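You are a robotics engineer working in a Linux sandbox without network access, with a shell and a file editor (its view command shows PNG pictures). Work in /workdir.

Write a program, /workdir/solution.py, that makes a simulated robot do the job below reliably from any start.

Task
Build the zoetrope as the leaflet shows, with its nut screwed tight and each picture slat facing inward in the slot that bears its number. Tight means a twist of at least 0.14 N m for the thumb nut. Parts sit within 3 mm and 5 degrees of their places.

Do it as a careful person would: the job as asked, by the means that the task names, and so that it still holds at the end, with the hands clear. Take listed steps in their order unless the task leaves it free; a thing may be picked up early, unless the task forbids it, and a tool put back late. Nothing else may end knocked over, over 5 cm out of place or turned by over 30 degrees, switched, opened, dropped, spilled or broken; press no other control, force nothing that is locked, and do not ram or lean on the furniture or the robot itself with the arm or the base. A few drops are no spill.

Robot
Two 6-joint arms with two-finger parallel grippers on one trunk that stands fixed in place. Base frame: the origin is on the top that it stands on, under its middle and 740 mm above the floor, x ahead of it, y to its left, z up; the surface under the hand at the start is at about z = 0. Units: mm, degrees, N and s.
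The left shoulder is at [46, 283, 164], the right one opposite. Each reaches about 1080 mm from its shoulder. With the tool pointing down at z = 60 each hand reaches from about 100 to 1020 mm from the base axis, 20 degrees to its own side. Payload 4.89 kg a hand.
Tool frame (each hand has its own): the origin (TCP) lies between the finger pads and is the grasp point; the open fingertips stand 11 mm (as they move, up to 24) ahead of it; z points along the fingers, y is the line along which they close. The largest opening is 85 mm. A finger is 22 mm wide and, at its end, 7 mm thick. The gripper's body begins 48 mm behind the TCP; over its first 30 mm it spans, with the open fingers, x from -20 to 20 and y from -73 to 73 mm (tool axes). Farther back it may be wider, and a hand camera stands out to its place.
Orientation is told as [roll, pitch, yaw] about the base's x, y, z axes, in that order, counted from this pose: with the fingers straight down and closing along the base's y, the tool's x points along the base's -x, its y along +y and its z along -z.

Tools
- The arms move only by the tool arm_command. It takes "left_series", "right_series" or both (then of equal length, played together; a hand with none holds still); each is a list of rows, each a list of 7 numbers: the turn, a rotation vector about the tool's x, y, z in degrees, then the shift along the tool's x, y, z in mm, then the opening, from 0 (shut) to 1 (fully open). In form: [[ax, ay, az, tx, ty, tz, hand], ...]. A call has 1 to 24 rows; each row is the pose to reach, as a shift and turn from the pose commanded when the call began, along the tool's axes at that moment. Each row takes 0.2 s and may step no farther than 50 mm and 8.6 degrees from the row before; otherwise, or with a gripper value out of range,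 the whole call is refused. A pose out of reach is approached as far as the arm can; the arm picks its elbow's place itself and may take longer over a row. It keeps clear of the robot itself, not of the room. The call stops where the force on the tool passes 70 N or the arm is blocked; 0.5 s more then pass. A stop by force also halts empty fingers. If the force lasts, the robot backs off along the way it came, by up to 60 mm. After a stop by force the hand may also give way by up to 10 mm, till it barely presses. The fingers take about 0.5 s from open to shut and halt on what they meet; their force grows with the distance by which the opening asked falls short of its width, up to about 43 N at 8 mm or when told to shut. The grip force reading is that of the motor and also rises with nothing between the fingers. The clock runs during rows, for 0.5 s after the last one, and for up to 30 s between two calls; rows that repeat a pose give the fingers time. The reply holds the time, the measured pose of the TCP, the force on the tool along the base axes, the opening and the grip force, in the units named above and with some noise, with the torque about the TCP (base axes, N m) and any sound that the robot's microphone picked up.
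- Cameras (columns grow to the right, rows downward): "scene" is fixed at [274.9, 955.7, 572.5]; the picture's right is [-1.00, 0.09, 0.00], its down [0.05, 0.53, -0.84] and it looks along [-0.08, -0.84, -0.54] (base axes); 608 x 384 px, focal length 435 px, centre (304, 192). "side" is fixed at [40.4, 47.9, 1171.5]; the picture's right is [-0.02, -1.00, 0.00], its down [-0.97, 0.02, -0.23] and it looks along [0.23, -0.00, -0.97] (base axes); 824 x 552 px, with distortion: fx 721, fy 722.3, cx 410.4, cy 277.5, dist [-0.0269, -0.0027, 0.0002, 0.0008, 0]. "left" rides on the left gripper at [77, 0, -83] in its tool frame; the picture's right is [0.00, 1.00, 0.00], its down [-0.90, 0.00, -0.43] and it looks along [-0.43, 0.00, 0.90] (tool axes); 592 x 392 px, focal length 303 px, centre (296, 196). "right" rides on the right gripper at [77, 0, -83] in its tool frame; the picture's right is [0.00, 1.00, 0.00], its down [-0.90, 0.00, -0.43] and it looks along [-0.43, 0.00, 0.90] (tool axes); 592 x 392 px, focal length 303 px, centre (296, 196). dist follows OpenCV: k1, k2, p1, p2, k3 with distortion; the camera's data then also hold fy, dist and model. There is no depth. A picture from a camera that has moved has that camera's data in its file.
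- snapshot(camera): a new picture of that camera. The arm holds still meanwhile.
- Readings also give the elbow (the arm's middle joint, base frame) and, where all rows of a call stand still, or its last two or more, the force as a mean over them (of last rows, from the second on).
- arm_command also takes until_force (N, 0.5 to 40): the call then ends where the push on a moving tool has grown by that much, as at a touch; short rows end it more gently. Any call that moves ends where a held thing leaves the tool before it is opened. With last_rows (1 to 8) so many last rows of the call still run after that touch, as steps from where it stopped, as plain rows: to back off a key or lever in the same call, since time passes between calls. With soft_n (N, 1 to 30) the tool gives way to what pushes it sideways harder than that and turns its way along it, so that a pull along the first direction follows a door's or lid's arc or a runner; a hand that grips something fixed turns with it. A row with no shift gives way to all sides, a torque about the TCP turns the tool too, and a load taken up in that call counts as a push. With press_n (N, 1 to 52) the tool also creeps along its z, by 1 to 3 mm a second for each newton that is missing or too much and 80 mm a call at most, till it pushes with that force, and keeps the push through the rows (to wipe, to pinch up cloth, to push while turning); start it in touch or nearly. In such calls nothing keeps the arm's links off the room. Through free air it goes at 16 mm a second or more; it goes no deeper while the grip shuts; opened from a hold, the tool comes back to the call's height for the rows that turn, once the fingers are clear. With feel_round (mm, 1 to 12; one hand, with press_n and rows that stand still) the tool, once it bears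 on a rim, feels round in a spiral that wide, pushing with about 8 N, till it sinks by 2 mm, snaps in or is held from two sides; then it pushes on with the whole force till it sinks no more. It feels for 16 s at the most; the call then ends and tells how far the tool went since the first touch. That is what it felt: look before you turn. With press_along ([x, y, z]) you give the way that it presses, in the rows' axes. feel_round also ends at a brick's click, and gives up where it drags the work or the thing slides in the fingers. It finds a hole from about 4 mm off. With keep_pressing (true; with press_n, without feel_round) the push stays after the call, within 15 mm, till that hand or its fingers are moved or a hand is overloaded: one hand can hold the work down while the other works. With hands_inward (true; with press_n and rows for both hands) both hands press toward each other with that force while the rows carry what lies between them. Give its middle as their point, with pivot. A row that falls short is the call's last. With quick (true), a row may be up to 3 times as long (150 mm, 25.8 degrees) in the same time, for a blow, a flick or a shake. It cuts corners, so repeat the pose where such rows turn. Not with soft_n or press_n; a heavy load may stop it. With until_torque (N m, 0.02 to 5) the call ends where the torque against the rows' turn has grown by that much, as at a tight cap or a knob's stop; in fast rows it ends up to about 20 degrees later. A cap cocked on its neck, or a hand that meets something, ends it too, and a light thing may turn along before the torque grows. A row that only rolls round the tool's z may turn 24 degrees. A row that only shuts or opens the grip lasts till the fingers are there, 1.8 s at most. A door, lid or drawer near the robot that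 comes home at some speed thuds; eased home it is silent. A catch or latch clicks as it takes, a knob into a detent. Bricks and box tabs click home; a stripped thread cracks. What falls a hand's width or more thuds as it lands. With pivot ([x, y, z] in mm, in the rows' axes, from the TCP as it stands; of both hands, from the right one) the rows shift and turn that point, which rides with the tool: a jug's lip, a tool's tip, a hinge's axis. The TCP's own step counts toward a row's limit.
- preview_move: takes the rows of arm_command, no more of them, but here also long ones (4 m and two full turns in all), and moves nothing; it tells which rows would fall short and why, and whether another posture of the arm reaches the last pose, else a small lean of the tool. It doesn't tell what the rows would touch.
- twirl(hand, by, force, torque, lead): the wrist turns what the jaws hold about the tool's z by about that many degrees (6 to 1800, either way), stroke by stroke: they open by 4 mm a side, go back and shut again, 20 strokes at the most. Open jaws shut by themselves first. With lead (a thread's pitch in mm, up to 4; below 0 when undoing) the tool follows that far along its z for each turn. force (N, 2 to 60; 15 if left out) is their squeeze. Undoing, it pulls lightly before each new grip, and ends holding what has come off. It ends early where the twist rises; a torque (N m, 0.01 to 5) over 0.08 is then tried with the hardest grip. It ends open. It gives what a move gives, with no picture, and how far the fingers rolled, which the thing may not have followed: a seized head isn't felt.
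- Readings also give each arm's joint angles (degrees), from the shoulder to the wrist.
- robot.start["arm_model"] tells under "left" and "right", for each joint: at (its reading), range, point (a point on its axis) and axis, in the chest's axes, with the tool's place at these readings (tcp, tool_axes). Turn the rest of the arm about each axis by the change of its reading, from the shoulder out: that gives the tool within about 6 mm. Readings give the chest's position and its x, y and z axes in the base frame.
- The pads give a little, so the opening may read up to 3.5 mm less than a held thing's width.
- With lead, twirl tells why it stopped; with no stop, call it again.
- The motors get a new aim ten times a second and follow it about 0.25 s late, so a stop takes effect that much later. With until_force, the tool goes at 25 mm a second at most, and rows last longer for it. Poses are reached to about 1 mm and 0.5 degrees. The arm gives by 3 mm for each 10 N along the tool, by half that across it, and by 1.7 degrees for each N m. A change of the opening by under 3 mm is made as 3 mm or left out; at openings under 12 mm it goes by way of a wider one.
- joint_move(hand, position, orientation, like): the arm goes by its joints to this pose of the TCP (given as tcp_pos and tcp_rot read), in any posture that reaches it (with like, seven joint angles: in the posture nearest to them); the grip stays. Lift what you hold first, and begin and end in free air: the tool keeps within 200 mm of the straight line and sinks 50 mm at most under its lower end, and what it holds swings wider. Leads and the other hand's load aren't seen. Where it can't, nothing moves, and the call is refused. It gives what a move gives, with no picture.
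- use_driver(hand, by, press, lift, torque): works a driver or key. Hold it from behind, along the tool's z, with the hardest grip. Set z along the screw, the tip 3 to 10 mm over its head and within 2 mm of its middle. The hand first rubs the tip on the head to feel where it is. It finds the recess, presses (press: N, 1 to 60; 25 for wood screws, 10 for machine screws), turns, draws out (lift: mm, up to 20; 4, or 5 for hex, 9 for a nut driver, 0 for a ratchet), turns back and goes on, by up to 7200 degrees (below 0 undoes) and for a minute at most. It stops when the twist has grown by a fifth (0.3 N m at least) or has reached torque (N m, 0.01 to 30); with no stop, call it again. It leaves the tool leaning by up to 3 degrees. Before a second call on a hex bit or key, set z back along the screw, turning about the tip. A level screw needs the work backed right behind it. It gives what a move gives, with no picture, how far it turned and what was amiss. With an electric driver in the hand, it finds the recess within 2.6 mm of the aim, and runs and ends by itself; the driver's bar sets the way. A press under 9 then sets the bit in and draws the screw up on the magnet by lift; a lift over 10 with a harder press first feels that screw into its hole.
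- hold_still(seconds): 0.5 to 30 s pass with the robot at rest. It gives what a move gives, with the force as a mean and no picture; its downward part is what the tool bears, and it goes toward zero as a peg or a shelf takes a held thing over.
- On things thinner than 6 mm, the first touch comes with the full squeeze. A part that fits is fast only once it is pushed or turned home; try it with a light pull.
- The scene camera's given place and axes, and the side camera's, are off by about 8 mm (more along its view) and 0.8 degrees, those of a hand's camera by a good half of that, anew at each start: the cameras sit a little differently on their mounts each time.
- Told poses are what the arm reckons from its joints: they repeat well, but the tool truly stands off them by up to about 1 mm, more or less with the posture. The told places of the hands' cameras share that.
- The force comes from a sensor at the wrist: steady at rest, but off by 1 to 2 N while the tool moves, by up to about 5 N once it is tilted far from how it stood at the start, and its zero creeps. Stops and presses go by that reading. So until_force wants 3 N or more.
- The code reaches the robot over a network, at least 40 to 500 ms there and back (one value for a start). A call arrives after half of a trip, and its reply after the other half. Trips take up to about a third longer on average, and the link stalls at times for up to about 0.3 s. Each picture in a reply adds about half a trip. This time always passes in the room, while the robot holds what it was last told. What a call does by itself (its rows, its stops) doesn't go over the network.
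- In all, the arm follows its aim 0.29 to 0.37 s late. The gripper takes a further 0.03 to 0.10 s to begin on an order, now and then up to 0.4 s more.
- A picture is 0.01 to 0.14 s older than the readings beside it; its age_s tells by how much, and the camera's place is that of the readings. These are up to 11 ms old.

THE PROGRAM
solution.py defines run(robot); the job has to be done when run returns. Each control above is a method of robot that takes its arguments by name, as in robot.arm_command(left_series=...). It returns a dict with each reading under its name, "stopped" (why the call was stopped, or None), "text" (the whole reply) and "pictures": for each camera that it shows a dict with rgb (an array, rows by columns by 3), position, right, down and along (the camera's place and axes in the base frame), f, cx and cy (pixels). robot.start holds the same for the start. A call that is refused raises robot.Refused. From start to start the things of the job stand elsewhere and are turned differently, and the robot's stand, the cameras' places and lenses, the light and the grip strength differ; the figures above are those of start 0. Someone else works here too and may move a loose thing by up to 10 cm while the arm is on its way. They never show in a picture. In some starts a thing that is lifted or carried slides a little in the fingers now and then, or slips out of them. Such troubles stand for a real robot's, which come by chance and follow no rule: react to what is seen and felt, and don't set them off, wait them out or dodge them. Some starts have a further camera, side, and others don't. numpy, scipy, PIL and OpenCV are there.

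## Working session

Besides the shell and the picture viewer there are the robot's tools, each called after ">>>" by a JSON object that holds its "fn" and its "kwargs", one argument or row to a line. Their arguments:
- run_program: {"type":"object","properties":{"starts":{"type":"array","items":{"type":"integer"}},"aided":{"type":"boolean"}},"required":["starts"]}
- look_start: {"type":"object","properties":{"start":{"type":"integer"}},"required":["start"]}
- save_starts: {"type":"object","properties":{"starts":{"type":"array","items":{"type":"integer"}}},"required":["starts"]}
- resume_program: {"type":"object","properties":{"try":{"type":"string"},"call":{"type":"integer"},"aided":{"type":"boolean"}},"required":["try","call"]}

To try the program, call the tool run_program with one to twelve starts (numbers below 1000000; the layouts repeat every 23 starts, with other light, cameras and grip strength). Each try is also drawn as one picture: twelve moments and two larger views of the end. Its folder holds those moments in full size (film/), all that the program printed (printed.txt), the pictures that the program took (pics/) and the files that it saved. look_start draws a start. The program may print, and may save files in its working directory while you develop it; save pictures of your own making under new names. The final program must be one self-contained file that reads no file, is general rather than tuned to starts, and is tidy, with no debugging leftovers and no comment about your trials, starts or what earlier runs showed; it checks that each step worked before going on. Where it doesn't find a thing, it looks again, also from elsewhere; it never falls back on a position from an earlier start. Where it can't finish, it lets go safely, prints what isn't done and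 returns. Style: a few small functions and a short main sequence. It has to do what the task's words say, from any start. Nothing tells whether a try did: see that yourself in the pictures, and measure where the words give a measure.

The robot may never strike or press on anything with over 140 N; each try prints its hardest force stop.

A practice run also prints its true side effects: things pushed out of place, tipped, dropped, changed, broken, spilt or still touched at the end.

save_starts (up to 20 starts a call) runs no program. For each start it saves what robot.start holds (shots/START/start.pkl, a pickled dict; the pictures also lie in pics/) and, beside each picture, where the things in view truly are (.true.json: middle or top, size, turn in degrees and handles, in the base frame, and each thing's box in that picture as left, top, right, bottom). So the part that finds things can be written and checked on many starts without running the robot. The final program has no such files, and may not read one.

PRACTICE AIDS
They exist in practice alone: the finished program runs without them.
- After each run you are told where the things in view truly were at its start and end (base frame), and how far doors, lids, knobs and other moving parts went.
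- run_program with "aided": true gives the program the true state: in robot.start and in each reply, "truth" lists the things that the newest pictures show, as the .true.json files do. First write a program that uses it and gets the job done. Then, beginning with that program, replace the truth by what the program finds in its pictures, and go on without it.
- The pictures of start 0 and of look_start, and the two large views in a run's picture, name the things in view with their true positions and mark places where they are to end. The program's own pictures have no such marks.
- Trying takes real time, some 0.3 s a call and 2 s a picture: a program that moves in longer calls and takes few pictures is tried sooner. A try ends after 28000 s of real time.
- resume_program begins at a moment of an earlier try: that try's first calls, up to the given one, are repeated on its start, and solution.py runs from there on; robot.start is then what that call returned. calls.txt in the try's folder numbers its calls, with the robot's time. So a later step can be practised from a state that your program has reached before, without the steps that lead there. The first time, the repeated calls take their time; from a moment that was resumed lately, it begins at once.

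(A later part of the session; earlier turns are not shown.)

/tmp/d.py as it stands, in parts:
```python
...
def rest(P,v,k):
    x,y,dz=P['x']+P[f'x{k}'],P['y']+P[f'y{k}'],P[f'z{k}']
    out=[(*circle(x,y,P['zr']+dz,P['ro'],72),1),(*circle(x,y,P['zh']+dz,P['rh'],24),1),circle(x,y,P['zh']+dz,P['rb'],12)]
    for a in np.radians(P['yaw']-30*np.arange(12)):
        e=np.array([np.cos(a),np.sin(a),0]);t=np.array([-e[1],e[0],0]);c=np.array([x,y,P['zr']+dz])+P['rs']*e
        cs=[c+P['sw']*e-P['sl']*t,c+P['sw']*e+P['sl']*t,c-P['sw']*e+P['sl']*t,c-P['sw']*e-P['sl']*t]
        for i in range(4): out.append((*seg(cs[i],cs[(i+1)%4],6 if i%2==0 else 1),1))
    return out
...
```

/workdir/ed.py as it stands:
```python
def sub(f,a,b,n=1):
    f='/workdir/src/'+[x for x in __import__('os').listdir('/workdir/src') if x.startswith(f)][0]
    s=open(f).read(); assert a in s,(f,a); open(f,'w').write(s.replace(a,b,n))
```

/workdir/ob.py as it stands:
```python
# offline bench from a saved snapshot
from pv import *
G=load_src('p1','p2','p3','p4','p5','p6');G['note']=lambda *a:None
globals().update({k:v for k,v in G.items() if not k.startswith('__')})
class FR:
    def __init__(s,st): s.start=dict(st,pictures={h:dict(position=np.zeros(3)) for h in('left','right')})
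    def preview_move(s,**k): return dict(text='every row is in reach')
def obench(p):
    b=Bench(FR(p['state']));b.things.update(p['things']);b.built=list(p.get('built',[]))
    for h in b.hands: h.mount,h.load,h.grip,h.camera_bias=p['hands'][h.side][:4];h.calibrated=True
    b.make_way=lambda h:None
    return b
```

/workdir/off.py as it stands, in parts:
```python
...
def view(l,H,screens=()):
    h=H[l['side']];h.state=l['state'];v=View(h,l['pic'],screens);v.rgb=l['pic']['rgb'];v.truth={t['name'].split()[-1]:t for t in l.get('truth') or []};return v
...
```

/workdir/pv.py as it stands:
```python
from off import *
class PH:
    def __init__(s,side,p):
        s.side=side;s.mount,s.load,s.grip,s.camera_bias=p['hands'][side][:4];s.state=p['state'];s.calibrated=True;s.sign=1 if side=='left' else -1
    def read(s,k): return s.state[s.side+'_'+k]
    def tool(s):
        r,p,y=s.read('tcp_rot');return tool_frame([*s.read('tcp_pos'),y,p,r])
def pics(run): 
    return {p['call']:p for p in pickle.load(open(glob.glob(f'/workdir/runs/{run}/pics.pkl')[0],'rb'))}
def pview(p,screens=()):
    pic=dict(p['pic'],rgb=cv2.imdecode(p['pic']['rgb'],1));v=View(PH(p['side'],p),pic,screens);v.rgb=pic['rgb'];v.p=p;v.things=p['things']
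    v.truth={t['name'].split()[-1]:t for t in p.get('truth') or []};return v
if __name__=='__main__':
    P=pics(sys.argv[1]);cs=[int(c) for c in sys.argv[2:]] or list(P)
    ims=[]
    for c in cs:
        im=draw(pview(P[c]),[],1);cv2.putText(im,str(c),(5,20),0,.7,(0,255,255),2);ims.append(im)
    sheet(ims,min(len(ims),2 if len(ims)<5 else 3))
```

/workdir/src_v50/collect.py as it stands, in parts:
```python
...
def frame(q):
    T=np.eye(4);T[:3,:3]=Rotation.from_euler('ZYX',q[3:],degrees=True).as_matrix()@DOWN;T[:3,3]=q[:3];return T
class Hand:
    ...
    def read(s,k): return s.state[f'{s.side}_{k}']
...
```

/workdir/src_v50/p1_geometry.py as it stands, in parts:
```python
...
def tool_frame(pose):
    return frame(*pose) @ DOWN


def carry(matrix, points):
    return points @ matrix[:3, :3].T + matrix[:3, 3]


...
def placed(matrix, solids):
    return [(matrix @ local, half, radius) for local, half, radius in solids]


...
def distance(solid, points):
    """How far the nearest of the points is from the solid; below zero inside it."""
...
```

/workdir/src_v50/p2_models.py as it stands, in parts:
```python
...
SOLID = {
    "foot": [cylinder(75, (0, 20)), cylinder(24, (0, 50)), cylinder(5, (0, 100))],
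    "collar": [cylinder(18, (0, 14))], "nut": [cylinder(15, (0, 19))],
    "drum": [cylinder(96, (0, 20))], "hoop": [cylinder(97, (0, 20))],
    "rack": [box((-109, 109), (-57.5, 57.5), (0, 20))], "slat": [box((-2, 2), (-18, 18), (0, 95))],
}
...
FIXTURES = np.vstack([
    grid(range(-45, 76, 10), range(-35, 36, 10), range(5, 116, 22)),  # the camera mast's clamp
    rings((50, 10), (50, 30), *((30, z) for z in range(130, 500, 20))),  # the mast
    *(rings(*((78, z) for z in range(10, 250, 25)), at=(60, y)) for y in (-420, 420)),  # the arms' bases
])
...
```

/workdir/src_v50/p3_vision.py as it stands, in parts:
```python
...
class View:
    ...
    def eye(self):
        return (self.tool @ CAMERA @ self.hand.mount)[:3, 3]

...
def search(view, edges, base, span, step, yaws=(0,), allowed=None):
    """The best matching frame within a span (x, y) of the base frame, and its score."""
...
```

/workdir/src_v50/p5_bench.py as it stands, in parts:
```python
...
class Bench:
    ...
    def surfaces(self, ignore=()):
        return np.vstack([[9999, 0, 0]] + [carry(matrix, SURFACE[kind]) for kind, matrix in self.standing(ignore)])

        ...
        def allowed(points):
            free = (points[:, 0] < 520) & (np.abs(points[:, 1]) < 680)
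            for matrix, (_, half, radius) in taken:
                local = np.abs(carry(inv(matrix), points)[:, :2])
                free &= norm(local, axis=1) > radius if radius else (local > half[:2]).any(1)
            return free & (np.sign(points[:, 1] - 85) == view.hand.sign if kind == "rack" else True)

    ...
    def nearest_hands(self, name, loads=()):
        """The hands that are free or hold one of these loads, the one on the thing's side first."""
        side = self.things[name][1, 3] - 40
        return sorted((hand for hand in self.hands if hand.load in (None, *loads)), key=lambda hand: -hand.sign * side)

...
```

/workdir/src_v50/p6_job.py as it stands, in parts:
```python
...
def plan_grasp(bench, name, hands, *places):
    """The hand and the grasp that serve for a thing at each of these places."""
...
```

View /workdir/runs/051_start208/film.png

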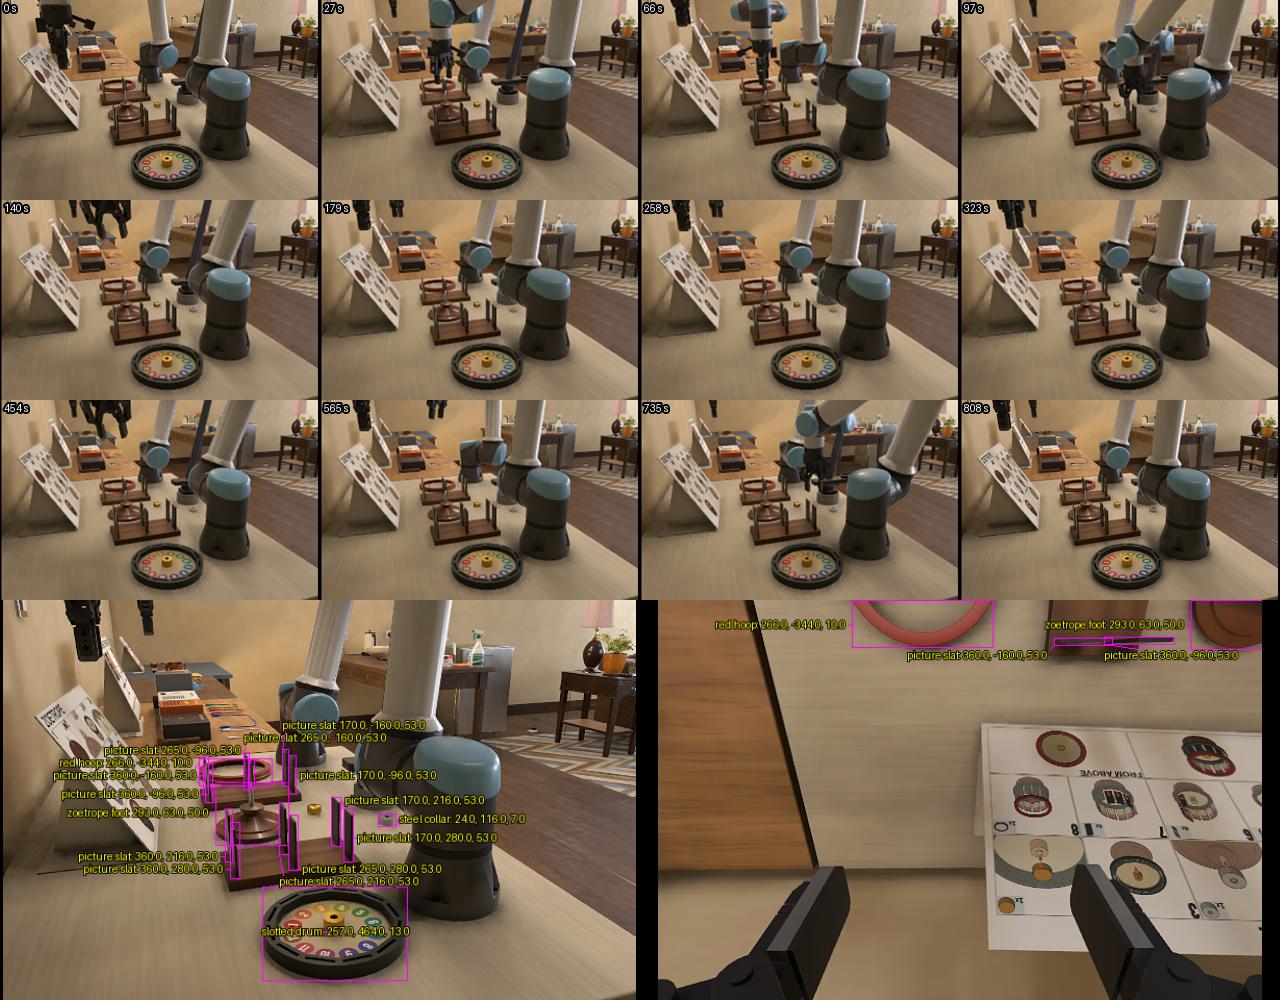

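```bash
cd /workdir && python3 - <<'E'
import cv2,numpy as np
ims=[cv2.imread(f'runs/051_start208/pics/{n}.png') for n in ('072_left','076_left','088_left','092_left','102_left','112_left','123_left','130_right','137_left')]
cv2.imwrite('v/a.png',np.vstack([np.hstack(ims[i:i+3]) for i in (0,3,6)]))
E
sed -n 55,76p runs/051_start208/calls.txt; cat runs/051_start208/pics/088_left.json
```

```text
55 85.8 s arm_command
56 86.2 s preview_move
57 86.5 s preview_move
58 91.0 s arm_command
59 91.3 s snapshot
60 92.0 s preview_move
61 92.4 s preview_move
62 93.8 s arm_command
63 94.1 s snapshot
64 95.7 s arm_command
65 96.9 s arm_command
66 98.9 s arm_command
67 100.9 s arm_command
68 102.9 s arm_command
69 105.5 s arm_command
70 105.9 s preview_move
71 106.3 s preview_move
72 107.9 s arm_command
73 108.2 s snapshot
74 108.8 s preview_move
75 113.4 s arm_command
76 113.8 s snapshot
{"position": [85.1, 171.6, 197.7], "right": [0.9661, 0.2585, 0.0025], "down": [0.2323, -0.8724, 0.43], "along": [0.1133, -0.4148, -0.9028], "f": 302.9, "cx": 296.0, "cy": 196.0, "age_s": 0.047}
```

View /workdir/v/a.png

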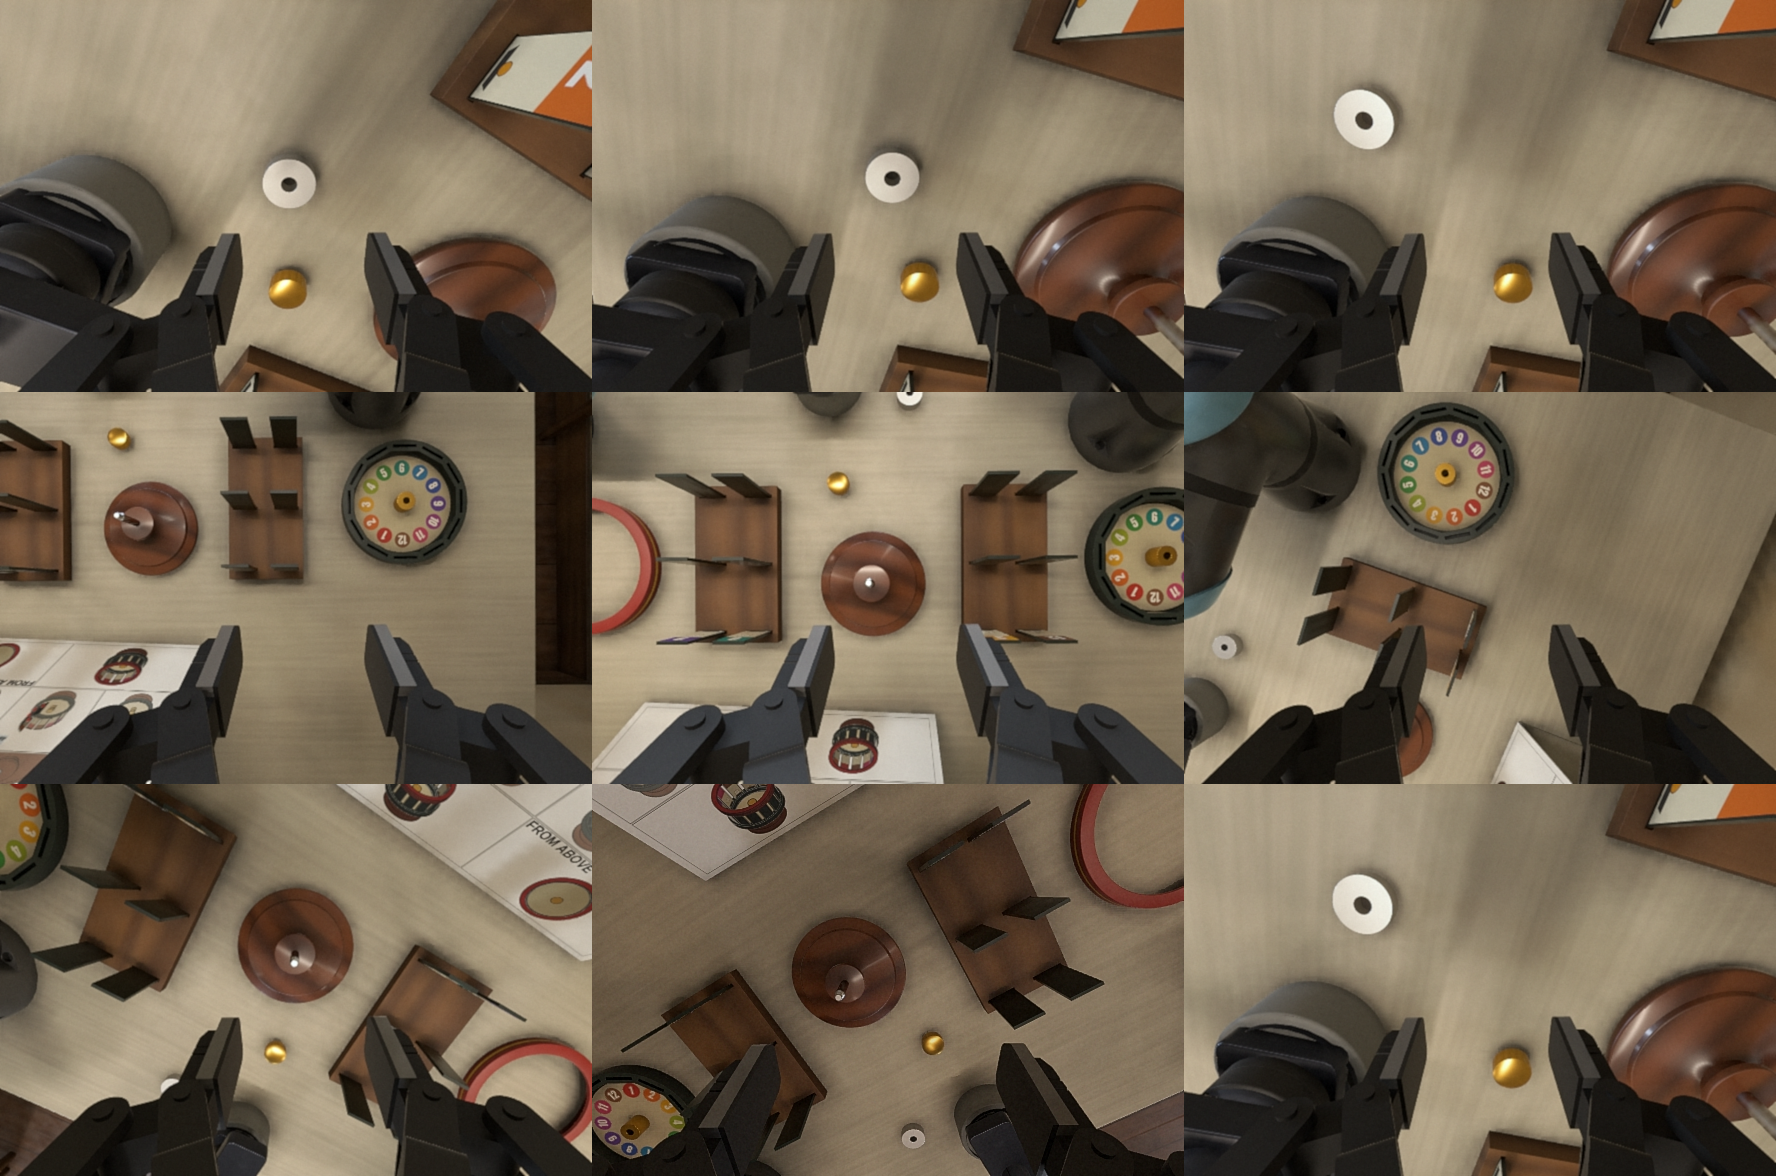

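```bash
cd /workdir && export OMP_NUM_THREADS=1 && python3 - <<'E'
from ed import sub
sub('p5','''        def allowed(points):
            free = (points[:, 0] < 520) & (np.abs(points[:, 1]) < 680)
''','''        def allowed(points):
            free = (norm(points[:, :2], axis=1) > 55) & (np.abs(points[:, 1]) < 680)  # not on the camera mast
''')
sub('p5','''middle = frame(290, view.eye()[1]''','''middle = frame(230, view.eye()[1]''')
sub('p5','''middle, (250, 420), step''','''middle, (290, 420), step''')
E
ls runs | tail -30 | tr '\n' ' '; grep -h "^[0-9]* #[0-9]* spot \(collar\|nut\|drum\|hoop\)" runs/048_*/log.txt | awk '{print $4,$6,$7,$NF}' | sort | head -70 | column -c 200; cat off.py | head -40
```

```text
045_start146 046_start146 047_start140 048_start144 048_start145 048_start161 048_start162 048_start163 048_start164 048_start165 048_start166 048_start167 048_start168 048_start169 048_start170 049_start144 050_start184 050_start185 050_start186 050_start187 050_start188 050_start189 050_start190 050_start191 050_start192 050_start193 050_start194 050_start195 051_start207 051_start208 import pickle,glob,sys,time
def load_src(*parts):
    g={}
    exec(compile(''.join(open(f).read() for p in parts for f in sorted(glob.glob(f'/workdir/src/{p}_*.py'))),'src','exec'),g);return g
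globals().update({k:v for k,v in load_src('p1','p2','p3').items() if not k.startswith('__')})
np.set_printoptions(precision=2,suppress=True,linewidth=200)
class FH:
    def __init__(s,side,st):
        s.side=side;s.mount=np.eye(4);s.state=st;r,p,y=st[side+'_tcp_rot']
        s.camera_bias=st['pictures'][side]['position']-(tool_frame([*st[side+'_tcp_pos'],y,p,r])@CAMERA)[:3,3]
    def read(s,k): return s.state[s.side+'_'+k]
def load(s):
    L,st,TR=pickle.load(open(glob.glob(f'/workdir/runs/01[01]_start{s}/log.pkl')[0],'rb'))
    return L,{h:FH(h,st) for h in('left','right')},TR
def view(l,H,screens=()):
    h=H[l['side']];h.state=l['state'];v=View(h,l['pic'],screens);v.rgb=l['pic']['rgb'];v.truth={t['name'].split()[-1]:t for t in l.get('truth') or []};return v
def draw(v,items,scale=2,mask=False,crop=None):
    im=cv2.resize((255*(v.rgb[...,::-1]/255)**.7).astype(np.uint8),None,fx=scale,fy=scale,interpolation=cv2.INTER_CUBIC)
    if mask:
        cs,_=cv2.findContours(cv2.resize(v.hidden.astype(np.uint8),None,fx=scale,fy=scale),cv2.RETR_LIST,cv2.CHAIN_APPROX_NONE);cv2.drawContours(im,cs,-1,(0,255,0),1)
    for e,T in items:
        for a in v.project(carry(T,outline(e,carry(inv(T),v.eye())))): 
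            if abs(a).max()<2000: cv2.circle(im,tuple(int(x) for x in np.round(((a+.5)*scale-.5)*16)),16,(255,255,0),-1,cv2.LINE_AA,4)
    if crop is not None:
        c=(v.project(np.array(crop[0],float))*scale).astype(int);r=crop[1]
        im=cv2.copyMakeBorder(im,r+600,r+600,r+600,r+600,0)[max(0,c[1]+600):,max(0,c[0]+600):][:2*r,:2*r]
    return im
def sheet(ims,cols,out='v/a.png'):
    h=max(i.shape[0] for i in ims);w=max(i.shape[1] for i in ims)
    ims=[cv2.copyMakeBorder(i,0,h-i.shape[0],0,w-i.shape[1],0) for i in ims]
    while len(ims)%cols: ims.append(np.zeros_like(ims[0]))
    cv2.imwrite(out,np.vstack([np.hstack(ims[i:i+cols]) for i in range(0,len(ims),cols)]))
def par(T): return np.r_[T[:3,3],Rotation.from_matrix(T[:3,:3]).as_euler('ZYX',degrees=True)]bash: column: command not found
```

```bash
cd /workdir && export OMP_NUM_THREADS=1 && cat > mv.py <<'E'
# which things were moved (truth jumps while not held), over all aided runs
import pickle,glob,numpy as np,re
for f in sorted(glob.glob('runs/0[34]*/log.txt')+glob.glob('runs/050*/log.txt')):
    L=open(f).read().split('\n')
    sp=[(l.split()[3],l.split()[5][2:],l.split()[6]) for l in L if ' spot ' in l and ' rack ' not in l]
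    tr=[l[:110] for l in L if 'TROUBLE' in l and 'let go' not in l]
    mv=[l[:100] for l in L if ' measure ' in l and float(l.split()[-1])>20 and float(l.split()[-3])>.4]
    first={}
    later=[]
    for l in L:
        if ' spot ' in l and ' rack ' not in l:
            w=l.split();k=w[3]
            if float(w[-1])<.6: continue
            p=(round(float(w[5][2:])),round(float(w[6])))
            if k in first and np.hypot(p[0]-first[k][0],p[1]-first[k][1])>20: later.append((k,first[k],p))
            first.setdefault(k,p)
    if later or mv: print(f.split('/')[1],later[:2],[m.split(' ',2)[2][:50] for m in mv[:2]])
E
python3 mv.py; cat > lay.py <<'E'
import glob,re
seen={}
for f in sorted(glob.glob('runs/04[08]*/log.txt')+glob.glob('runs/050*/log.txt')):
    s=int(re.search(r'start(\d+)',f).group(1))%23
    d={}
    for l in open(f):
        if ' spot ' in l:
            w=l.replace('left rack','lrack').replace('right rack','rrack').split();d.setdefault(w[3],(round(float(w[5][2:])),round(float(w[6]))))
    seen[s]=(f,d)
for s in sorted(seen): print(s,*seen[s])
E
python3 lay.py
```

```text
035_start116 [('foot', (290, 60), (355, 46))] []
035_start117 [('nut', (200, 56), (256, 114))] []
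035_start121 [] ['measure foot left <[289.6 49.1 0.00 0.00 0.00 0.00', 'measure foot left <[247.8 13.9 0.00 0.00 0.00 0.00']
035_start124 [] ['measure foot left <[311.5 42.5 0.00 0.00 0.00 0.00']
043_start141 [('collar', (184, 183), (130, 245))] []
043_start143 [('drum', (420, 520), (515, 498))] []
043_start144 [] ['measure nut right <[95.5 -9.19 0.00 0.00 0.00 0.00']
043_start145 [('nut', (176, 37), (268, 64))] []
048_start145 [('hoop', (380, -285), (315, -346))] []
048_start165 [('hoop', (355, -306), (430, -337))] []
048_start169 [('nut', (288, 12), (352, 33))] []
050_start187 [('nut', (168, 68), (220, 146))] []
050_start188 [('collar', (166, 93), (238, 143))] []
050_start192 [('collar', (178, 88), (100, 53))] []
0 runs/050_start184/log.txt {'rrack': (268, -128), 'hoop': (285, -335), 'lrack': (274, 246), 'drum': (320, 425), 'foot': (300, 25), 'collar': (151, 111), 'nut': (164, -20)}
1 runs/050_start185/log.txt {'rrack': (268, -134), 'hoop': (270, -350), 'lrack': (274, 252), 'drum': (260, 470), 'foot': (300, 60), 'collar': (106, 96), 'nut': (152, 12)}
2 runs/050_start186/log.txt {'rrack': (316, -73), 'hoop': (235, -274), 'lrack': (322, 300), 'drum': (280, 490), 'foot': (365, 110), 'collar': (208, 123), 'nut': (200, 48)}
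3 runs/050_start187/log.txt {'rrack': (322, -80), 'hoop': (205, -260), 'lrack': (316, 294), 'drum': (275, 460), 'foot': (320, 110), 'collar': (193, 177), 'nut': (168, 68)}
4 runs/050_start188/log.txt {'rrack': (322, -74), 'hoop': (355, -300), 'lrack': (298, 300), 'drum': (260, 490), 'foot': (345, 130), 'collar': (166, 93), 'nut': (224, 68)}
5 runs/050_start189/log.txt {'rrack': (310, -80), 'hoop': (225, -270), 'lrack': (292, 299), 'drum': (420, 514), 'foot': (330, 79), 'collar': (139, 110), 'nut': (180, -1)}
6 runs/050_start190/log.txt {'rrack': (268, -128), 'hoop': (320, -345), 'lrack': (262, 252), 'drum': (275, 430), 'foot': (295, 70), 'collar': (124, 94), 'nut': (120, -12)}
7 runs/050_start191/log.txt {'rrack': (322, -74), 'hoop': (375, -290), 'lrack': (310, 307), 'drum': (250, 471), 'foot': (330, 136), 'collar': (154, 151), 'nut': (172, 45)}
8 runs/050_start192/log.txt {'rrack': (316, -80), 'hoop': (315, -290), 'lrack': (292, 307), 'drum': (270, 521), 'foot': (350, 146), 'collar': (178, 88), 'nut': (288, 21)}
9 runs/050_start193/log.txt {'rrack': (262, -128), 'hoop': (270, -355), 'lrack': (262, 246), 'drum': (285, 455), 'foot': (305, 30), 'collar': (127, 81), 'nut': (160, -24)}
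10 runs/050_start194/log.txt {'rrack': (316, -87), 'hoop': (350, -296), 'lrack': (322, 300), 'drum': (245, 510), 'foot': (340, 120), 'collar': (187, 159), 'nut': (152, 64)}
11 runs/050_start195/log.txt {'rrack': (316, -80), 'hoop': (235, -305), 'lrack': (304, 306), 'drum': (370, 520), 'foot': (365, 130), 'collar': (169, 108), 'nut': (176, 20)}
```

```bash
cd /workdir && export OMP_NUM_THREADS=1 && python3 - <<'E'
from ed import sub
sub('p5','''middle = frame(230, view.eye()[1]''','''middle = frame(240, view.eye()[1]''')
sub('p5','''middle, (290, 420), step''','''middle, (300, 420), step''')
E
cat > cov.py <<'E'
from ob import *
def reaches(h,poses):
    for p in poses:
        w=carry(tool_frame(p),np.array([0,0,-242]))-h.base
        if np.hypot(*w[:2])<np.interp(p[2],[20,150],[200,180]): return False
    return True
Hand.reaches=reaches
def base(run):
    P=pics(run);p=next(p for p in P.values() if p['built']==['foot']);return p
def fresh(p):
    b=obench(p)
    for h in b.hands: h.load=None;h.readings.update({h.side+'_tcp_pos':h.rest[:3],h.side+'_tcp_rot':[0,0,0],h.side+'_joint angles':[0]*7})
    return b
R={'collar':18,'nut':15,'drum':96,'hoop':97,'foot':75}
if __name__=='__main__':
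  for s in range(184,196):
    p=base(f'050_start{s}')
    for name in sys.argv[1:]:
        bad=[];n=0
        for r in (60,80,100):
            for a in range(0,360,30):
                b=fresh(p);T=frame(*(r*frame(yaw=a)[:3,0]))@b.things[name]
                if distance(placed(T,SOLID[name])[0],np.vstack([b.surfaces([name]),FIXTURES]))<6: continue
                b.things[name]=T;n+=1
                hands={'collar':[b.left,b.right],'nut':[b.right,b.left],'drum':[b.left],'hoop':b.nearest_hands('hoop')}[name]
                if name in('nut','drum','hoop'): b.things.pop('collar')
                if name=='hoop':
                    for k in range(1,13): b.things.pop(k)
                try: h,g=plan_grasp(b,name,hands,T)
                except Trouble: bad.append((T[:2,3].round().astype(int).tolist(),round(distance(placed(T,SOLID[name])[0],np.vstack([b.surfaces([name]),FIXTURES])))))
        print(s%23,name,n,bad,flush=True)
E
time python3 cov.py collar nut drum hoop
```

```text
0 collar 29 [([201, 198], 6)]
0 nut 14 [([112, -50], 25)]
0 drum 20 []
0 hoop 20 []
1 collar 26 []
1 nut 18 [([112, -58], 28)]
1 drum 20 [([260, 549], 64), ([220, 539], 25), ([310, 556], 111), ([260, 569], 76), ([210, 556], 29)]
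1 hoop 20 []
2 collar 24 []
2 nut 21 []
2 drum 18 []
2 hoop 17 []
3 collar 23 [([280, 127], 6)]
3 nut 26 []
3 drum 15 []
3 hoop 13 []
4 collar 27 []
4 nut 19 [([311, 118], 11)]
4 drum 16 []
4 hoop 30 []
5 collar 33 []
5 nut 23 []
5 drum 29 []
5 hoop 15 []
6 collar 25 []
6 nut 18 []
6 drum 15 []
6 hoop 27 []
7 collar 31 []
7 nut 25 []
7 drum 15 []
7 hoop 29 []
8 collar 32 []
8 nut 12 [([338, 108], 10)]
8 drum 25 [([270, 621], 117), ([220, 608], 73), ([183, 571], 21)]
8 hoop 27 []
9 collar 25 []
9 nut 16 [([108, -54], 23)]
9 drum 18 [([285, 555], 88), ([235, 541], 39)]
9 hoop 19 []
10 collar 26 []
10 nut 28 []
10 drum 19 [([205, 579], 42), ([245, 610], 91), ([195, 597], 48)]
10 hoop 29 []
11 collar 30 []
11 nut 24 []
11 drum 30 []
11 hoop 19 []
real	3m53.742s
user	3m52.548s
sys	0m0.381s
```

```bash
cd /workdir && for s in 184 185 193 188; do echo == $s; n=$(grep -n "hand the slat over" runs/050_start$s/log.txt | cut -d: -f1 | head -40 | tr '\n' ' '); grep -E "hand the slat over|TROUBLE|STEP slat|unreachable|chose take the slat|found stray|DROPPED" runs/050_start$s/log.txt | grep -v "STEP" | awk '/DROPPED/{buf=""} {buf=buf "\n" substr($0,1,170)} END{print buf}' | head -24; done
```

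```text
== 184

594 #259 DROPPED 2 <[-1.36 2.96 3.34 -0.29 -2.44 5.54]> [169.7 216.0] [[[109.0 218.0 11.0] -90.0 101]]
594 #261 TROUBLE Trouble('let go') [0 0]
597 #263 chose take the slat left [169.7 216.0 92.0 -90.0 0.00 0.00] cost 4.20 room 12.0
602 #268 TROUBLE Trouble('slat 2 is not in its rack') [0 0]
610 #275 found stray <[170.2 284.2 56.2 -2.04 -7.03 -5.12]> tipped 0.33 TRUE [[[109.0 218.0 11.0] -90.0 101]]
634 #284 found stray <[109.4 218.3 8.30 -179.8 11.9 3.01]> False 0.94 TRUE [[[109.0 218.0 11.0] -90.0 101]]
634 #285 unreachable left [[105.5 218.3 26.8 0.20 -11.9 -0.07]]
634 #286 unreachable left [[105.5 218.3 26.8 -179.8 11.9 0.07]]
634 #287 unreachable left [[117.2 218.4 29.2 0.20 -11.9 -0.07]]
634 #288 unreachable left [[93.7 218.3 24.3 0.20 -11.9 -0.07]]
634 #289 unreachable left [[110.5 218.3 30.0 0.18 3.07 -0.06]]
634 #290 unreachable left [[93.7 218.3 24.3 -179.8 11.9 0.07]]
634 #291 unreachable left [[117.2 218.4 29.2 -179.8 11.9 0.07]]
634 #292 unreachable left [[99.6 218.3 27.7 -179.8 26.9 0.07]]
634 #293 unreachable left [[122.2 218.4 32.4 0.18 3.07 -0.06]]
634 #294 unreachable left [[98.7 218.3 27.5 0.18 3.07 -0.06]]
634 #295 unreachable left [[115.4 218.4 31.5 0.17 18.1 -0.07]]
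634 #296 unreachable left [[87.9 218.3 25.2 -179.8 26.9 0.07]]
634 #297 unreachable left [[111.4 218.3 30.2 -179.8 26.9 0.07]]
634 #298 unreachable left [[94.5 218.3 27.1 -179.8 41.9 0.09]]
634 #299 unreachable left [[103.6 218.3 29.1 0.17 18.1 -0.07]]
651 #301 unreachable right [[105.5 218.3 26.8 0.20 -11.9 -0.07]]
651 #302 unreachable right [[105.5 218.3 26.8 180.2 11.9 0.07]]
== 185

450 #211 DROPPED 12 <[-3.60 -4.93 2.85 -2.12 -3.07 -2.42]> [360.5 280.2] [[[302.0 280.0 21.0] -92.0 90]]
450 #213 TROUBLE Trouble('let go') [0 0]
453 #215 chose take the slat left [360.5 280.2 92.0 -89.9 0.00 0.00] cost 5.93 room 12.0
456 #220 TROUBLE Trouble('slat 12 is not in its rack') [0 0]
462 #227 found stray <[362.4 219.4 51.9 1.65 -3.97 5.50]> tipped 0.53 TRUE [[[302.0 280.0 21.0] -92.0 90]]
482 #236 found stray <[302.7 279.7 18.3 -1.68 -0.86 -1.52]> False 0.98 TRUE [[[302.0 280.0 21.0] -92.0 90]]
500 #246 chose hand the slat over left [131.7 79.4 192.1 -90.0 -45.0 -0.00] cost 50 room 71.3
505 #248 chose take the slat right [131.9 36.1 204.4 180.0 0.07 -44.9] cost 8.74 room 12.0
512 #252 TROUBLE Trouble('the right arm fell short of its aim') [0 0]
553 #271 found stray <[400.9 340.0 -1.37 90.0 0.33 0.74]> False 0.96 TRUE [[[400.0 340.0 2.00] 0.00 90]]
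570 #281 chose hand the slat over left [131.7 80.0 192.8 -90.0 -45.0 -0.00] cost 50 room 72.1
578 #284 chose take the slat right [131.6 34.8 202.8 180.2 0.14 -45.2] cost 8.78 room 12.0
585 #288 TROUBLE Trouble('the right arm fell short of its aim') [0 0]
609 #296 TROUBLE Trouble('the stray slipped out of the fingers') [0 0]
626 #307 found stray <[409.3 335.9 -0.73 -103.0 -0.30 -4.10]> False 0.98 TRUE [[[409.0 336.0 2.00] -13.0 90]]
643 #317 chose hand the slat over left [131.7 79.2 192.4 90.0 45.0 -0.00] cost 50 room 71.4
646 #319 chose take the slat right [132.1 36.0 204.0 180.1 0.07 -45.0] cost 8.76 room 12.0
653 #323 TROUBLE Trouble('the right arm fell short of its aim') [0 0]
690 #341 found stray <[400.2 341.3 -1.01 89.8 -0.48 3.93]> False 0.95 TRUE [[[400.0 341.0 2.00] 180.0 90]]
706 #351 chose hand the slat over left [131.7 79.9 192.0 -90.0 -45.0 -0.00] cost 50 room 71.5
711 #354 TROUBLE Trouble('the stray slipped out of the fingers') [0 0]
726 #364 found stray <[279.9 168.4 11.4 35.4 -11.1 14.9]> True 0.98 TRUE [[[279.0 168.0 14.0] -52.0 80]]
726 #366 TROUBLE Trouble('there is no way to free the slat') [0 0]
== 193

505 #254 DROPPED 2 <[-0.65 2.63 3.31 3.85 -3.06 -4.45]> [168.5 216.2] [[[143.0 166.0 2.00] 23.0 90]]
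505 #256 TROUBLE Trouble('let go') [0 0]
508 #258 chose take the slat left [168.5 216.2 92.0 -90.0 0.00 0.00] cost 4.19 room 12.0
512 #263 TROUBLE Trouble('slat 2 is not in its rack') [0 0]
518 #270 found stray <[174.6 279.7 63.6 -17.2 0.87 88.7]> tipped 0.31 TRUE [[[143.0 166.0 2.00] 23.0 90]]
539 #279 found stray <[142.0 166.2 -2.90 -66.9 0.35 2.14]> False 0.96 TRUE [[[143.0 166.0 2.00] 23.0 90]]
558 #290 chose hand the slat over left [346.8 272.8 202.2 -135.0 -45.0 0.00] cost 48.8 room 10.7
562 #292 chose take the slat right [322.1 247.2 203.7 135.1 -0.14 -44.9] cost 4.94 room 12.0
578 #302 TROUBLE Trouble('there is no clear way for the left hand') [0 0]
581 #305 TROUBLE Trouble('there is no clear way for the left hand') [0 0]
581 #307 TROUBLE Trouble('there is no clear way for the left hand') [0 0]
581 #309 TROUBLE Trouble('there is no clear way for the left hand') [0 0]
581 #311 TROUBLE Trouble('there is no clear way for the left hand') [0 0]
581 #313 TROUBLE Trouble('there is no clear way for the left hand') [0 0]
581 #315 TROUBLE Trouble('there is no clear way for the left hand') [0 0]
581 #317 TROUBLE Trouble('there is no clear way for the left hand') [0 0]
581 #319 TROUBLE Trouble('there is no clear way for the left hand') [0 0]
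581 #321 TROUBLE Trouble('there is no clear way for the left hand') [0 0]
581 #323 TROUBLE Trouble('there is no clear way for the left hand') [0 0]
581 #325 TROUBLE Trouble('there is no clear way for the left hand') [0 0]
581 #327 TROUBLE Trouble('there is no clear way for the left hand') [0 0]
581 #329 TROUBLE Trouble('there is no clear way for the left hand') [0 0]
581 #331 TROUBLE Trouble('there is no clear way for the left hand') [0 0]
== 188

787 #427 DROPPED 2 <[-2.91 2.49 8.64 1.63 -4.85 4.82]> [220.3 266.0] [[[153.0 260.0 2.00] -88.0 90]]
787 #429 TROUBLE Trouble('let go') [0 0]
790 #431 chose take the slat left [220.3 266.0 92.0 -90.0 0.00 0.00] cost 5.50 room 12.0
794 #436 TROUBLE Trouble('slat 2 is not in its rack') [0 0]
799 #443 found stray <[249.5 310.7 59.5 16.6 -6.09 35.6]> tipped 0.28 TRUE [[[153.0 260.0 2.00] -88.0 90] [[410.0 297.0 37.0] 180.0 90]]
820 #452 found stray <[153.0 260.2 -1.95 2.05 0.17 -1.42]> False 1.00 TRUE [[[153.0 260.0 2.00] -88.0 90] [[410.0 297.0 37.0] 180.0 90]]
820 #453 unreachable left [[153.1 260.2 16.9 2.05 0.17 -0.00]]
820 #454 unreachable left [[153.1 260.2 16.9 -177.9 -0.17 0.00]]
820 #455 unreachable left [[165.1 260.7 16.9 2.05 0.17 -0.00]]
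820 #456 unreachable left [[141.1 259.8 16.9 2.05 0.17 -0.00]]
820 #457 unreachable left [[158.6 260.4 19.0 2.05 15.2 -0.00]]
820 #458 unreachable left [[141.1 259.8 16.9 -177.9 -0.17 0.00]]
820 #459 unreachable left [[165.1 260.7 16.9 -177.9 -0.17 0.00]]
820 #460 unreachable left [[147.6 260.1 19.0 -177.9 14.8 0.00]]
820 #461 unreachable left [[146.6 260.0 19.0 2.05 15.2 -0.00]]
820 #462 unreachable left [[170.6 260.9 19.0 2.05 15.2 -0.00]]
820 #463 unreachable left [[135.6 259.6 19.1 -177.9 14.8 0.00]]
820 #464 unreachable left [[159.5 260.5 19.0 -177.9 14.8 0.00]]
820 #465 unreachable left [[142.4 259.9 19.6 -177.9 29.8 0.00]]
831 #467 unreachable right [[153.1 260.2 16.9 2.05 0.17 -0.00]]
831 #468 unreachable left [[151.8 260.2 19.5 2.05 30.2 -0.00]]
831 #469 unreachable right [[153.1 260.2 16.9 182.1 -0.17 0.00]]
831 #470 unreachable left [[130.4 259.4 19.6 -177.9 29.8 0.00]]
```

```bash
cd /workdir && for s in 184 188 193; do echo == $s; grep -v "unreachable\|preview\|truth-in-hand \| stray -\?[0-9]* \(True\|False\)\| pic " runs/050_start$s/log.txt | awk '/DROPPED/{buf=""} {buf=buf "\n" substr($0,1,150)} END{print buf}' | sed -n 8,34p; done
```

```text
== 184
602 #268 TROUBLE Trouble('slat 2 is not in its rack') [0 0]
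606 #269 feel left [0.00 -0.60 -0.50 0.00 0.00 -0.10] [0.10 -0.10 -0.90] None
606 #270 chose get a view left [159.7 216.0 150.0 -0.04 0.00 0.00] cost 0 room 38.6
608 #273 chose get a view left [129.6 136.1 190.0 -0.04 0.00 0.00] cost 0 room 95.1
610 #275 found stray <[170.2 284.2 56.2 -2.04 -7.03 -5.12]> tipped 0.33 TRUE [[[109.0 218.0 11.0] -90.0 101]]
610 #276 chose get a view left [200.0 211.1 230.0 -135.8 0.00 0.00] cost 0 room 83.6
625 #279 chose get a view left [200.0 211.1 230.0 -25.8 0.00 0.00] cost 0 room 83.6
629 #282 chose get a view left [200.0 211.1 230.0 84.2 0.00 0.00] cost 0 room 83.6
634 #284 found stray <[109.4 218.3 8.30 -179.8 11.9 3.01]> False 0.94 TRUE [[[109.0 218.0 11.0] -90.0 101]]
651 #341 chose free the slat left [108.2 220.6 37.0 -75.0 20.0 -0.00] cost 21.7 room 21.6
679 #344 feel left [1.04 -0.37 3.24 0.10 -0.30 -0.10] [0.00 -0.10 0.90] stopped in row 3 (left hand): the force on the tool changed by as much as was 
681 #345 dragged [0.00 -30.0 0.00 0.00 0.00 0.00] [0.64 -0.27 0.84 0.10 -0.30 0.00] [0.00 0.00 -0.60]
682 #348 TROUBLE Trouble('there is no way to take the stray') [0 0]
686 #349 feel left [0.00 -0.10 0.30 0.00 0.00 0.00] [-0.20 -0.30 -0.80] None
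686 #350 chose get a view left [200.0 188.3 230.0 -140.9 0.00 0.00] cost 0 room 88.1
690 #353 chose get a view left [200.0 188.3 230.0 -30.9 0.00 0.00] cost 0 room 88.1
694 #356 chose get a view left [200.0 188.3 230.0 79.1 0.00 0.00] cost 0 room 88.1
699 #358 found stray <[107.0 212.0 -1.07 179.9 0.89 6.87]> False 0.83 TRUE [[[107.0 212.0 2.00] -90.0 90]]
714 #374 chose take the stray left [124.2 212.0 20.2 -0.13 14.1 -0.02] cost 47.9 room 5.64
723 #377 feel left [0.62 -0.28 3.32 0.03 -0.21 -0.08] [-0.70 0.30 0.10] stopped in row 3 (left hand): the force on the tool changed by as much as was 
724 #378 before closing [124.6 211.7 25.5 -0.10 13.8 -0.10] [-0.40 0.70 -1.00]
726 #379 closed stray 36.0 27.5 [-0.70 0.40 -1.10]
728 #384 chose hand the slat over left [361.5 281.1 200.0 45.0 52.5 -0.00] cost 59.4 room 7.20
733 #386 chose take the slat right [318.5 238.2 216.7 134.8 0.06 -52.5] cost 4.87 room 12.0
733 #388 TROUBLE Trouble('there is no clear way for the right hand') [0 0]
737 #389 feel left [-0.60 0.00 -0.60 0.00 0.00 0.00] [0.20 1.80 -2.10] None
737 #391 chose put it down left [300.0 362.0 26.5 -90.0 15.0 0.00] cost 24.0 room 21.1
== 188
794 #436 TROUBLE Trouble('slat 2 is not in its rack') [0 0]
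796 #437 feel left [-0.10 -0.20 -0.30 -0.00 -0.10 0.00] [0.20 0.50 -0.50] None
796 #438 chose get a view left [210.3 266.0 150.0 0.01 0.00 0.00] cost 0 room 38.4
798 #441 chose get a view left [180.3 186.0 190.0 0.01 0.00 0.00] cost 0 room 101.3
799 #443 found stray <[249.5 310.7 59.5 16.6 -6.09 35.6]> tipped 0.28 TRUE [[[153.0 260.0 2.00] -88.0 90] [[410.0 297.0 37.0] 180.0 90]]
799 #444 chose get a view left [210.0 260.8 230.0 -121.2 0.00 0.00] cost 0 room 78.0
812 #447 chose get a view left [210.0 260.8 230.0 -11.2 0.00 0.00] cost 0 room 89.3
816 #450 chose get a view left [210.0 260.8 230.0 98.8 0.00 0.00] cost 0 room 99.9
820 #452 found stray <[153.0 260.2 -1.95 2.05 0.17 -1.42]> False 1.00 TRUE [[[153.0 260.0 2.00] -88.0 90] [[410.0 297.0 37.0] 180.0 90]]
831 #508 chose free the slat left [151.9 262.3 26.8 -60.0 20.0 0.00] cost 32.0 room 12.0
847 #511 feel left [0.25 -0.28 3.33 -0.00 -0.10 -0.10] [0.10 -0.60 1.20] stopped in row 3 (left hand): the force on the tool changed by as much as was
849 #512 dragged [0.00 -60.0 0.00 0.00 0.00 0.00] [-0.15 -0.18 2.03 -0.10 -0.10 0.00] [0.50 -0.40 -0.10]
851 #515 TROUBLE Trouble('there is no way to take the stray') [0 0]
853 #516 feel left [-0.40 0.20 0.50 0.00 0.10 -0.10] [0.60 -0.80 0.20] None
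853 #517 chose get a view left [200.0 200.2 230.0 -138.3 0.00 0.00] cost 0 room 105.6
857 #520 chose get a view left [200.0 200.2 230.0 -28.3 0.00 0.00] cost 0 room 105.6
861 #523 chose get a view left [200.0 200.2 230.0 81.7 0.00 0.00] cost 0 room 105.6
865 #525 found stray <[152.8 232.4 -1.69 1.86 -0.41 -2.58]> False 1.00 TRUE [[[153.0 233.0 2.00] -88.0 90] [[410.0 297.0 37.0] 180.0 90]]
865 #534 chose take the stray left [170.2 233.0 19.4 1.86 14.6 -0.00] cost 28.3 room 12.5
879 #537 feel left [0.64 -0.60 4.59 -0.06 -0.09 0.00] [-0.10 -1.40 3.20] stopped in row 3 (left hand): the force on the tool changed by as much as was
881 #538 before closing [170.6 232.5 25.1 1.80 14.5 0.00] [-0.20 -1.10 0.20]
883 #539 closed stray 36.0 41.4 [-0.30 -1.40 0.50]
884 #542 truth-in-hand!! stray [0.78 0.27 -2.27] tilt 90 0.50 at [170.0 233.3 80.5] gap 36.0
884 #543 chose hand the slat over left [340.0 320.8 190.6 -90.0 -37.5 0.00] cost 25.4 room 10.2
889 #544 truth-in-hand!! stray [1.33 0.37 -1.67] tilt 140 50.1 at [331.1 316.3 190.1] gap 36.0
890 #546 chose take the slat right [340.7 289.0 192.3 180.1 -0.24 -37.2] cost 8.66 room 12.0
906 #552 chose hand the slat over left [355.3 387.1 200.2 60.0 52.5 0.00] cost 38.1 room 9.32
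== 193
512 #263 TROUBLE Trouble('slat 2 is not in its rack') [0 0]
514 #264 feel left [-0.60 0.30 -0.30 -0.10 0.00 0.00] [0.40 0.00 -0.70] None
514 #265 chose get a view left [158.5 216.2 150.0 0.01 0.00 0.00] cost 0 room 38.2
516 #268 chose get a view left [128.5 136.2 190.0 0.01 0.00 0.00] cost 0 room 94.6
518 #270 found stray <[174.6 279.7 63.6 -17.2 0.87 88.7]> tipped 0.31 TRUE [[[143.0 166.0 2.00] 23.0 90]]
518 #271 chose get a view left [200.0 225.5 230.0 -132.3 0.00 0.00] cost 0 room 78.8
532 #274 chose get a view left [200.0 225.5 230.0 -22.3 0.00 0.00] cost 0 room 78.8
535 #277 chose get a view left [200.0 225.5 230.0 87.7 0.00 0.00] cost 0 room 78.8
539 #279 found stray <[142.0 166.2 -2.90 -66.9 0.35 2.14]> False 0.96 TRUE [[[143.0 166.0 2.00] 23.0 90]]
539 #280 chose take the stray left [146.8 155.0 15.9 -66.9 0.35 0.00] cost 18.5 room 10.3
554 #284 feel left [0.50 -0.61 5.32 -0.01 -0.25 0.10] [1.10 0.00 1.20] stopped in row 3 (left hand): the force on the tool changed by as much as was a
555 #285 before closing [147.2 154.7 23.1 -66.9 0.10 0.10] [0.60 -0.10 -0.40]
556 #286 closed stray 36.0 25.2 [0.80 -0.30 -0.30]
556 #287 truth-in-hand!! stray [-0.51 0.53 -2.90] tilt 90 0.14 at [147.2 154.7 23.1] gap 36.0
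558 #288 truth-in-hand!! stray [0.52 0.33 -2.78] tilt 90 0.22 at [146.8 154.8 78.2] gap 36.0
558 #289 truth-in-hand!! stray [0.52 0.33 -2.78] tilt 90 0.22 at [146.8 154.8 78.2] gap 36.0
558 #290 chose hand the slat over left [346.8 272.8 202.2 -135.0 -45.0 0.00] cost 48.8 room 10.7
562 #291 truth-in-hand!! stray [1.20 0.13 -3.07] tilt 45 45.1 at [347.6 272.7 201.5] gap 36.0
562 #292 chose take the slat right [322.1 247.2 203.7 135.1 -0.14 -44.9] cost 4.94 room 12.0
567 #293 truth-in-hand!! stray [1.35 0.33 -3.22] tilt 45 45.1 at [347.3 272.7 201.5] gap 36.0
569 #294 truth-in-hand!! stray [1.35 0.33 -3.22] tilt 45 45.1 at [347.3 272.7 201.5] gap 36.0
569 #295 truth-in-hand!! stray [1.35 0.33 -3.22] tilt 45 45.1 at [347.3 272.7 201.5] gap 36.0
571 #296 truth-in-hand!! stray [1.30 0.40 -3.17] tilt 45 45.1 at [347.3 272.8 201.5] gap 36.0
574 #297 truth-in-hand!! stray [1.35 0.33 -3.22] tilt 45 45.1 at [347.3 272.7 201.5] gap 36.0
574 #297 feel right [-1.03 0.23 0.14 0.14 -0.16 -0.30] [-2.90 -0.60 1.20] None
575 #298 truth-in-hand!! stray [0.96 0.39 -2.85] tilt 45 45.0 at [346.6 272.1 200.5] gap 36.0
575 #298 closed 2 4.00 28.5 [-0.90 2.20 3.10]
```

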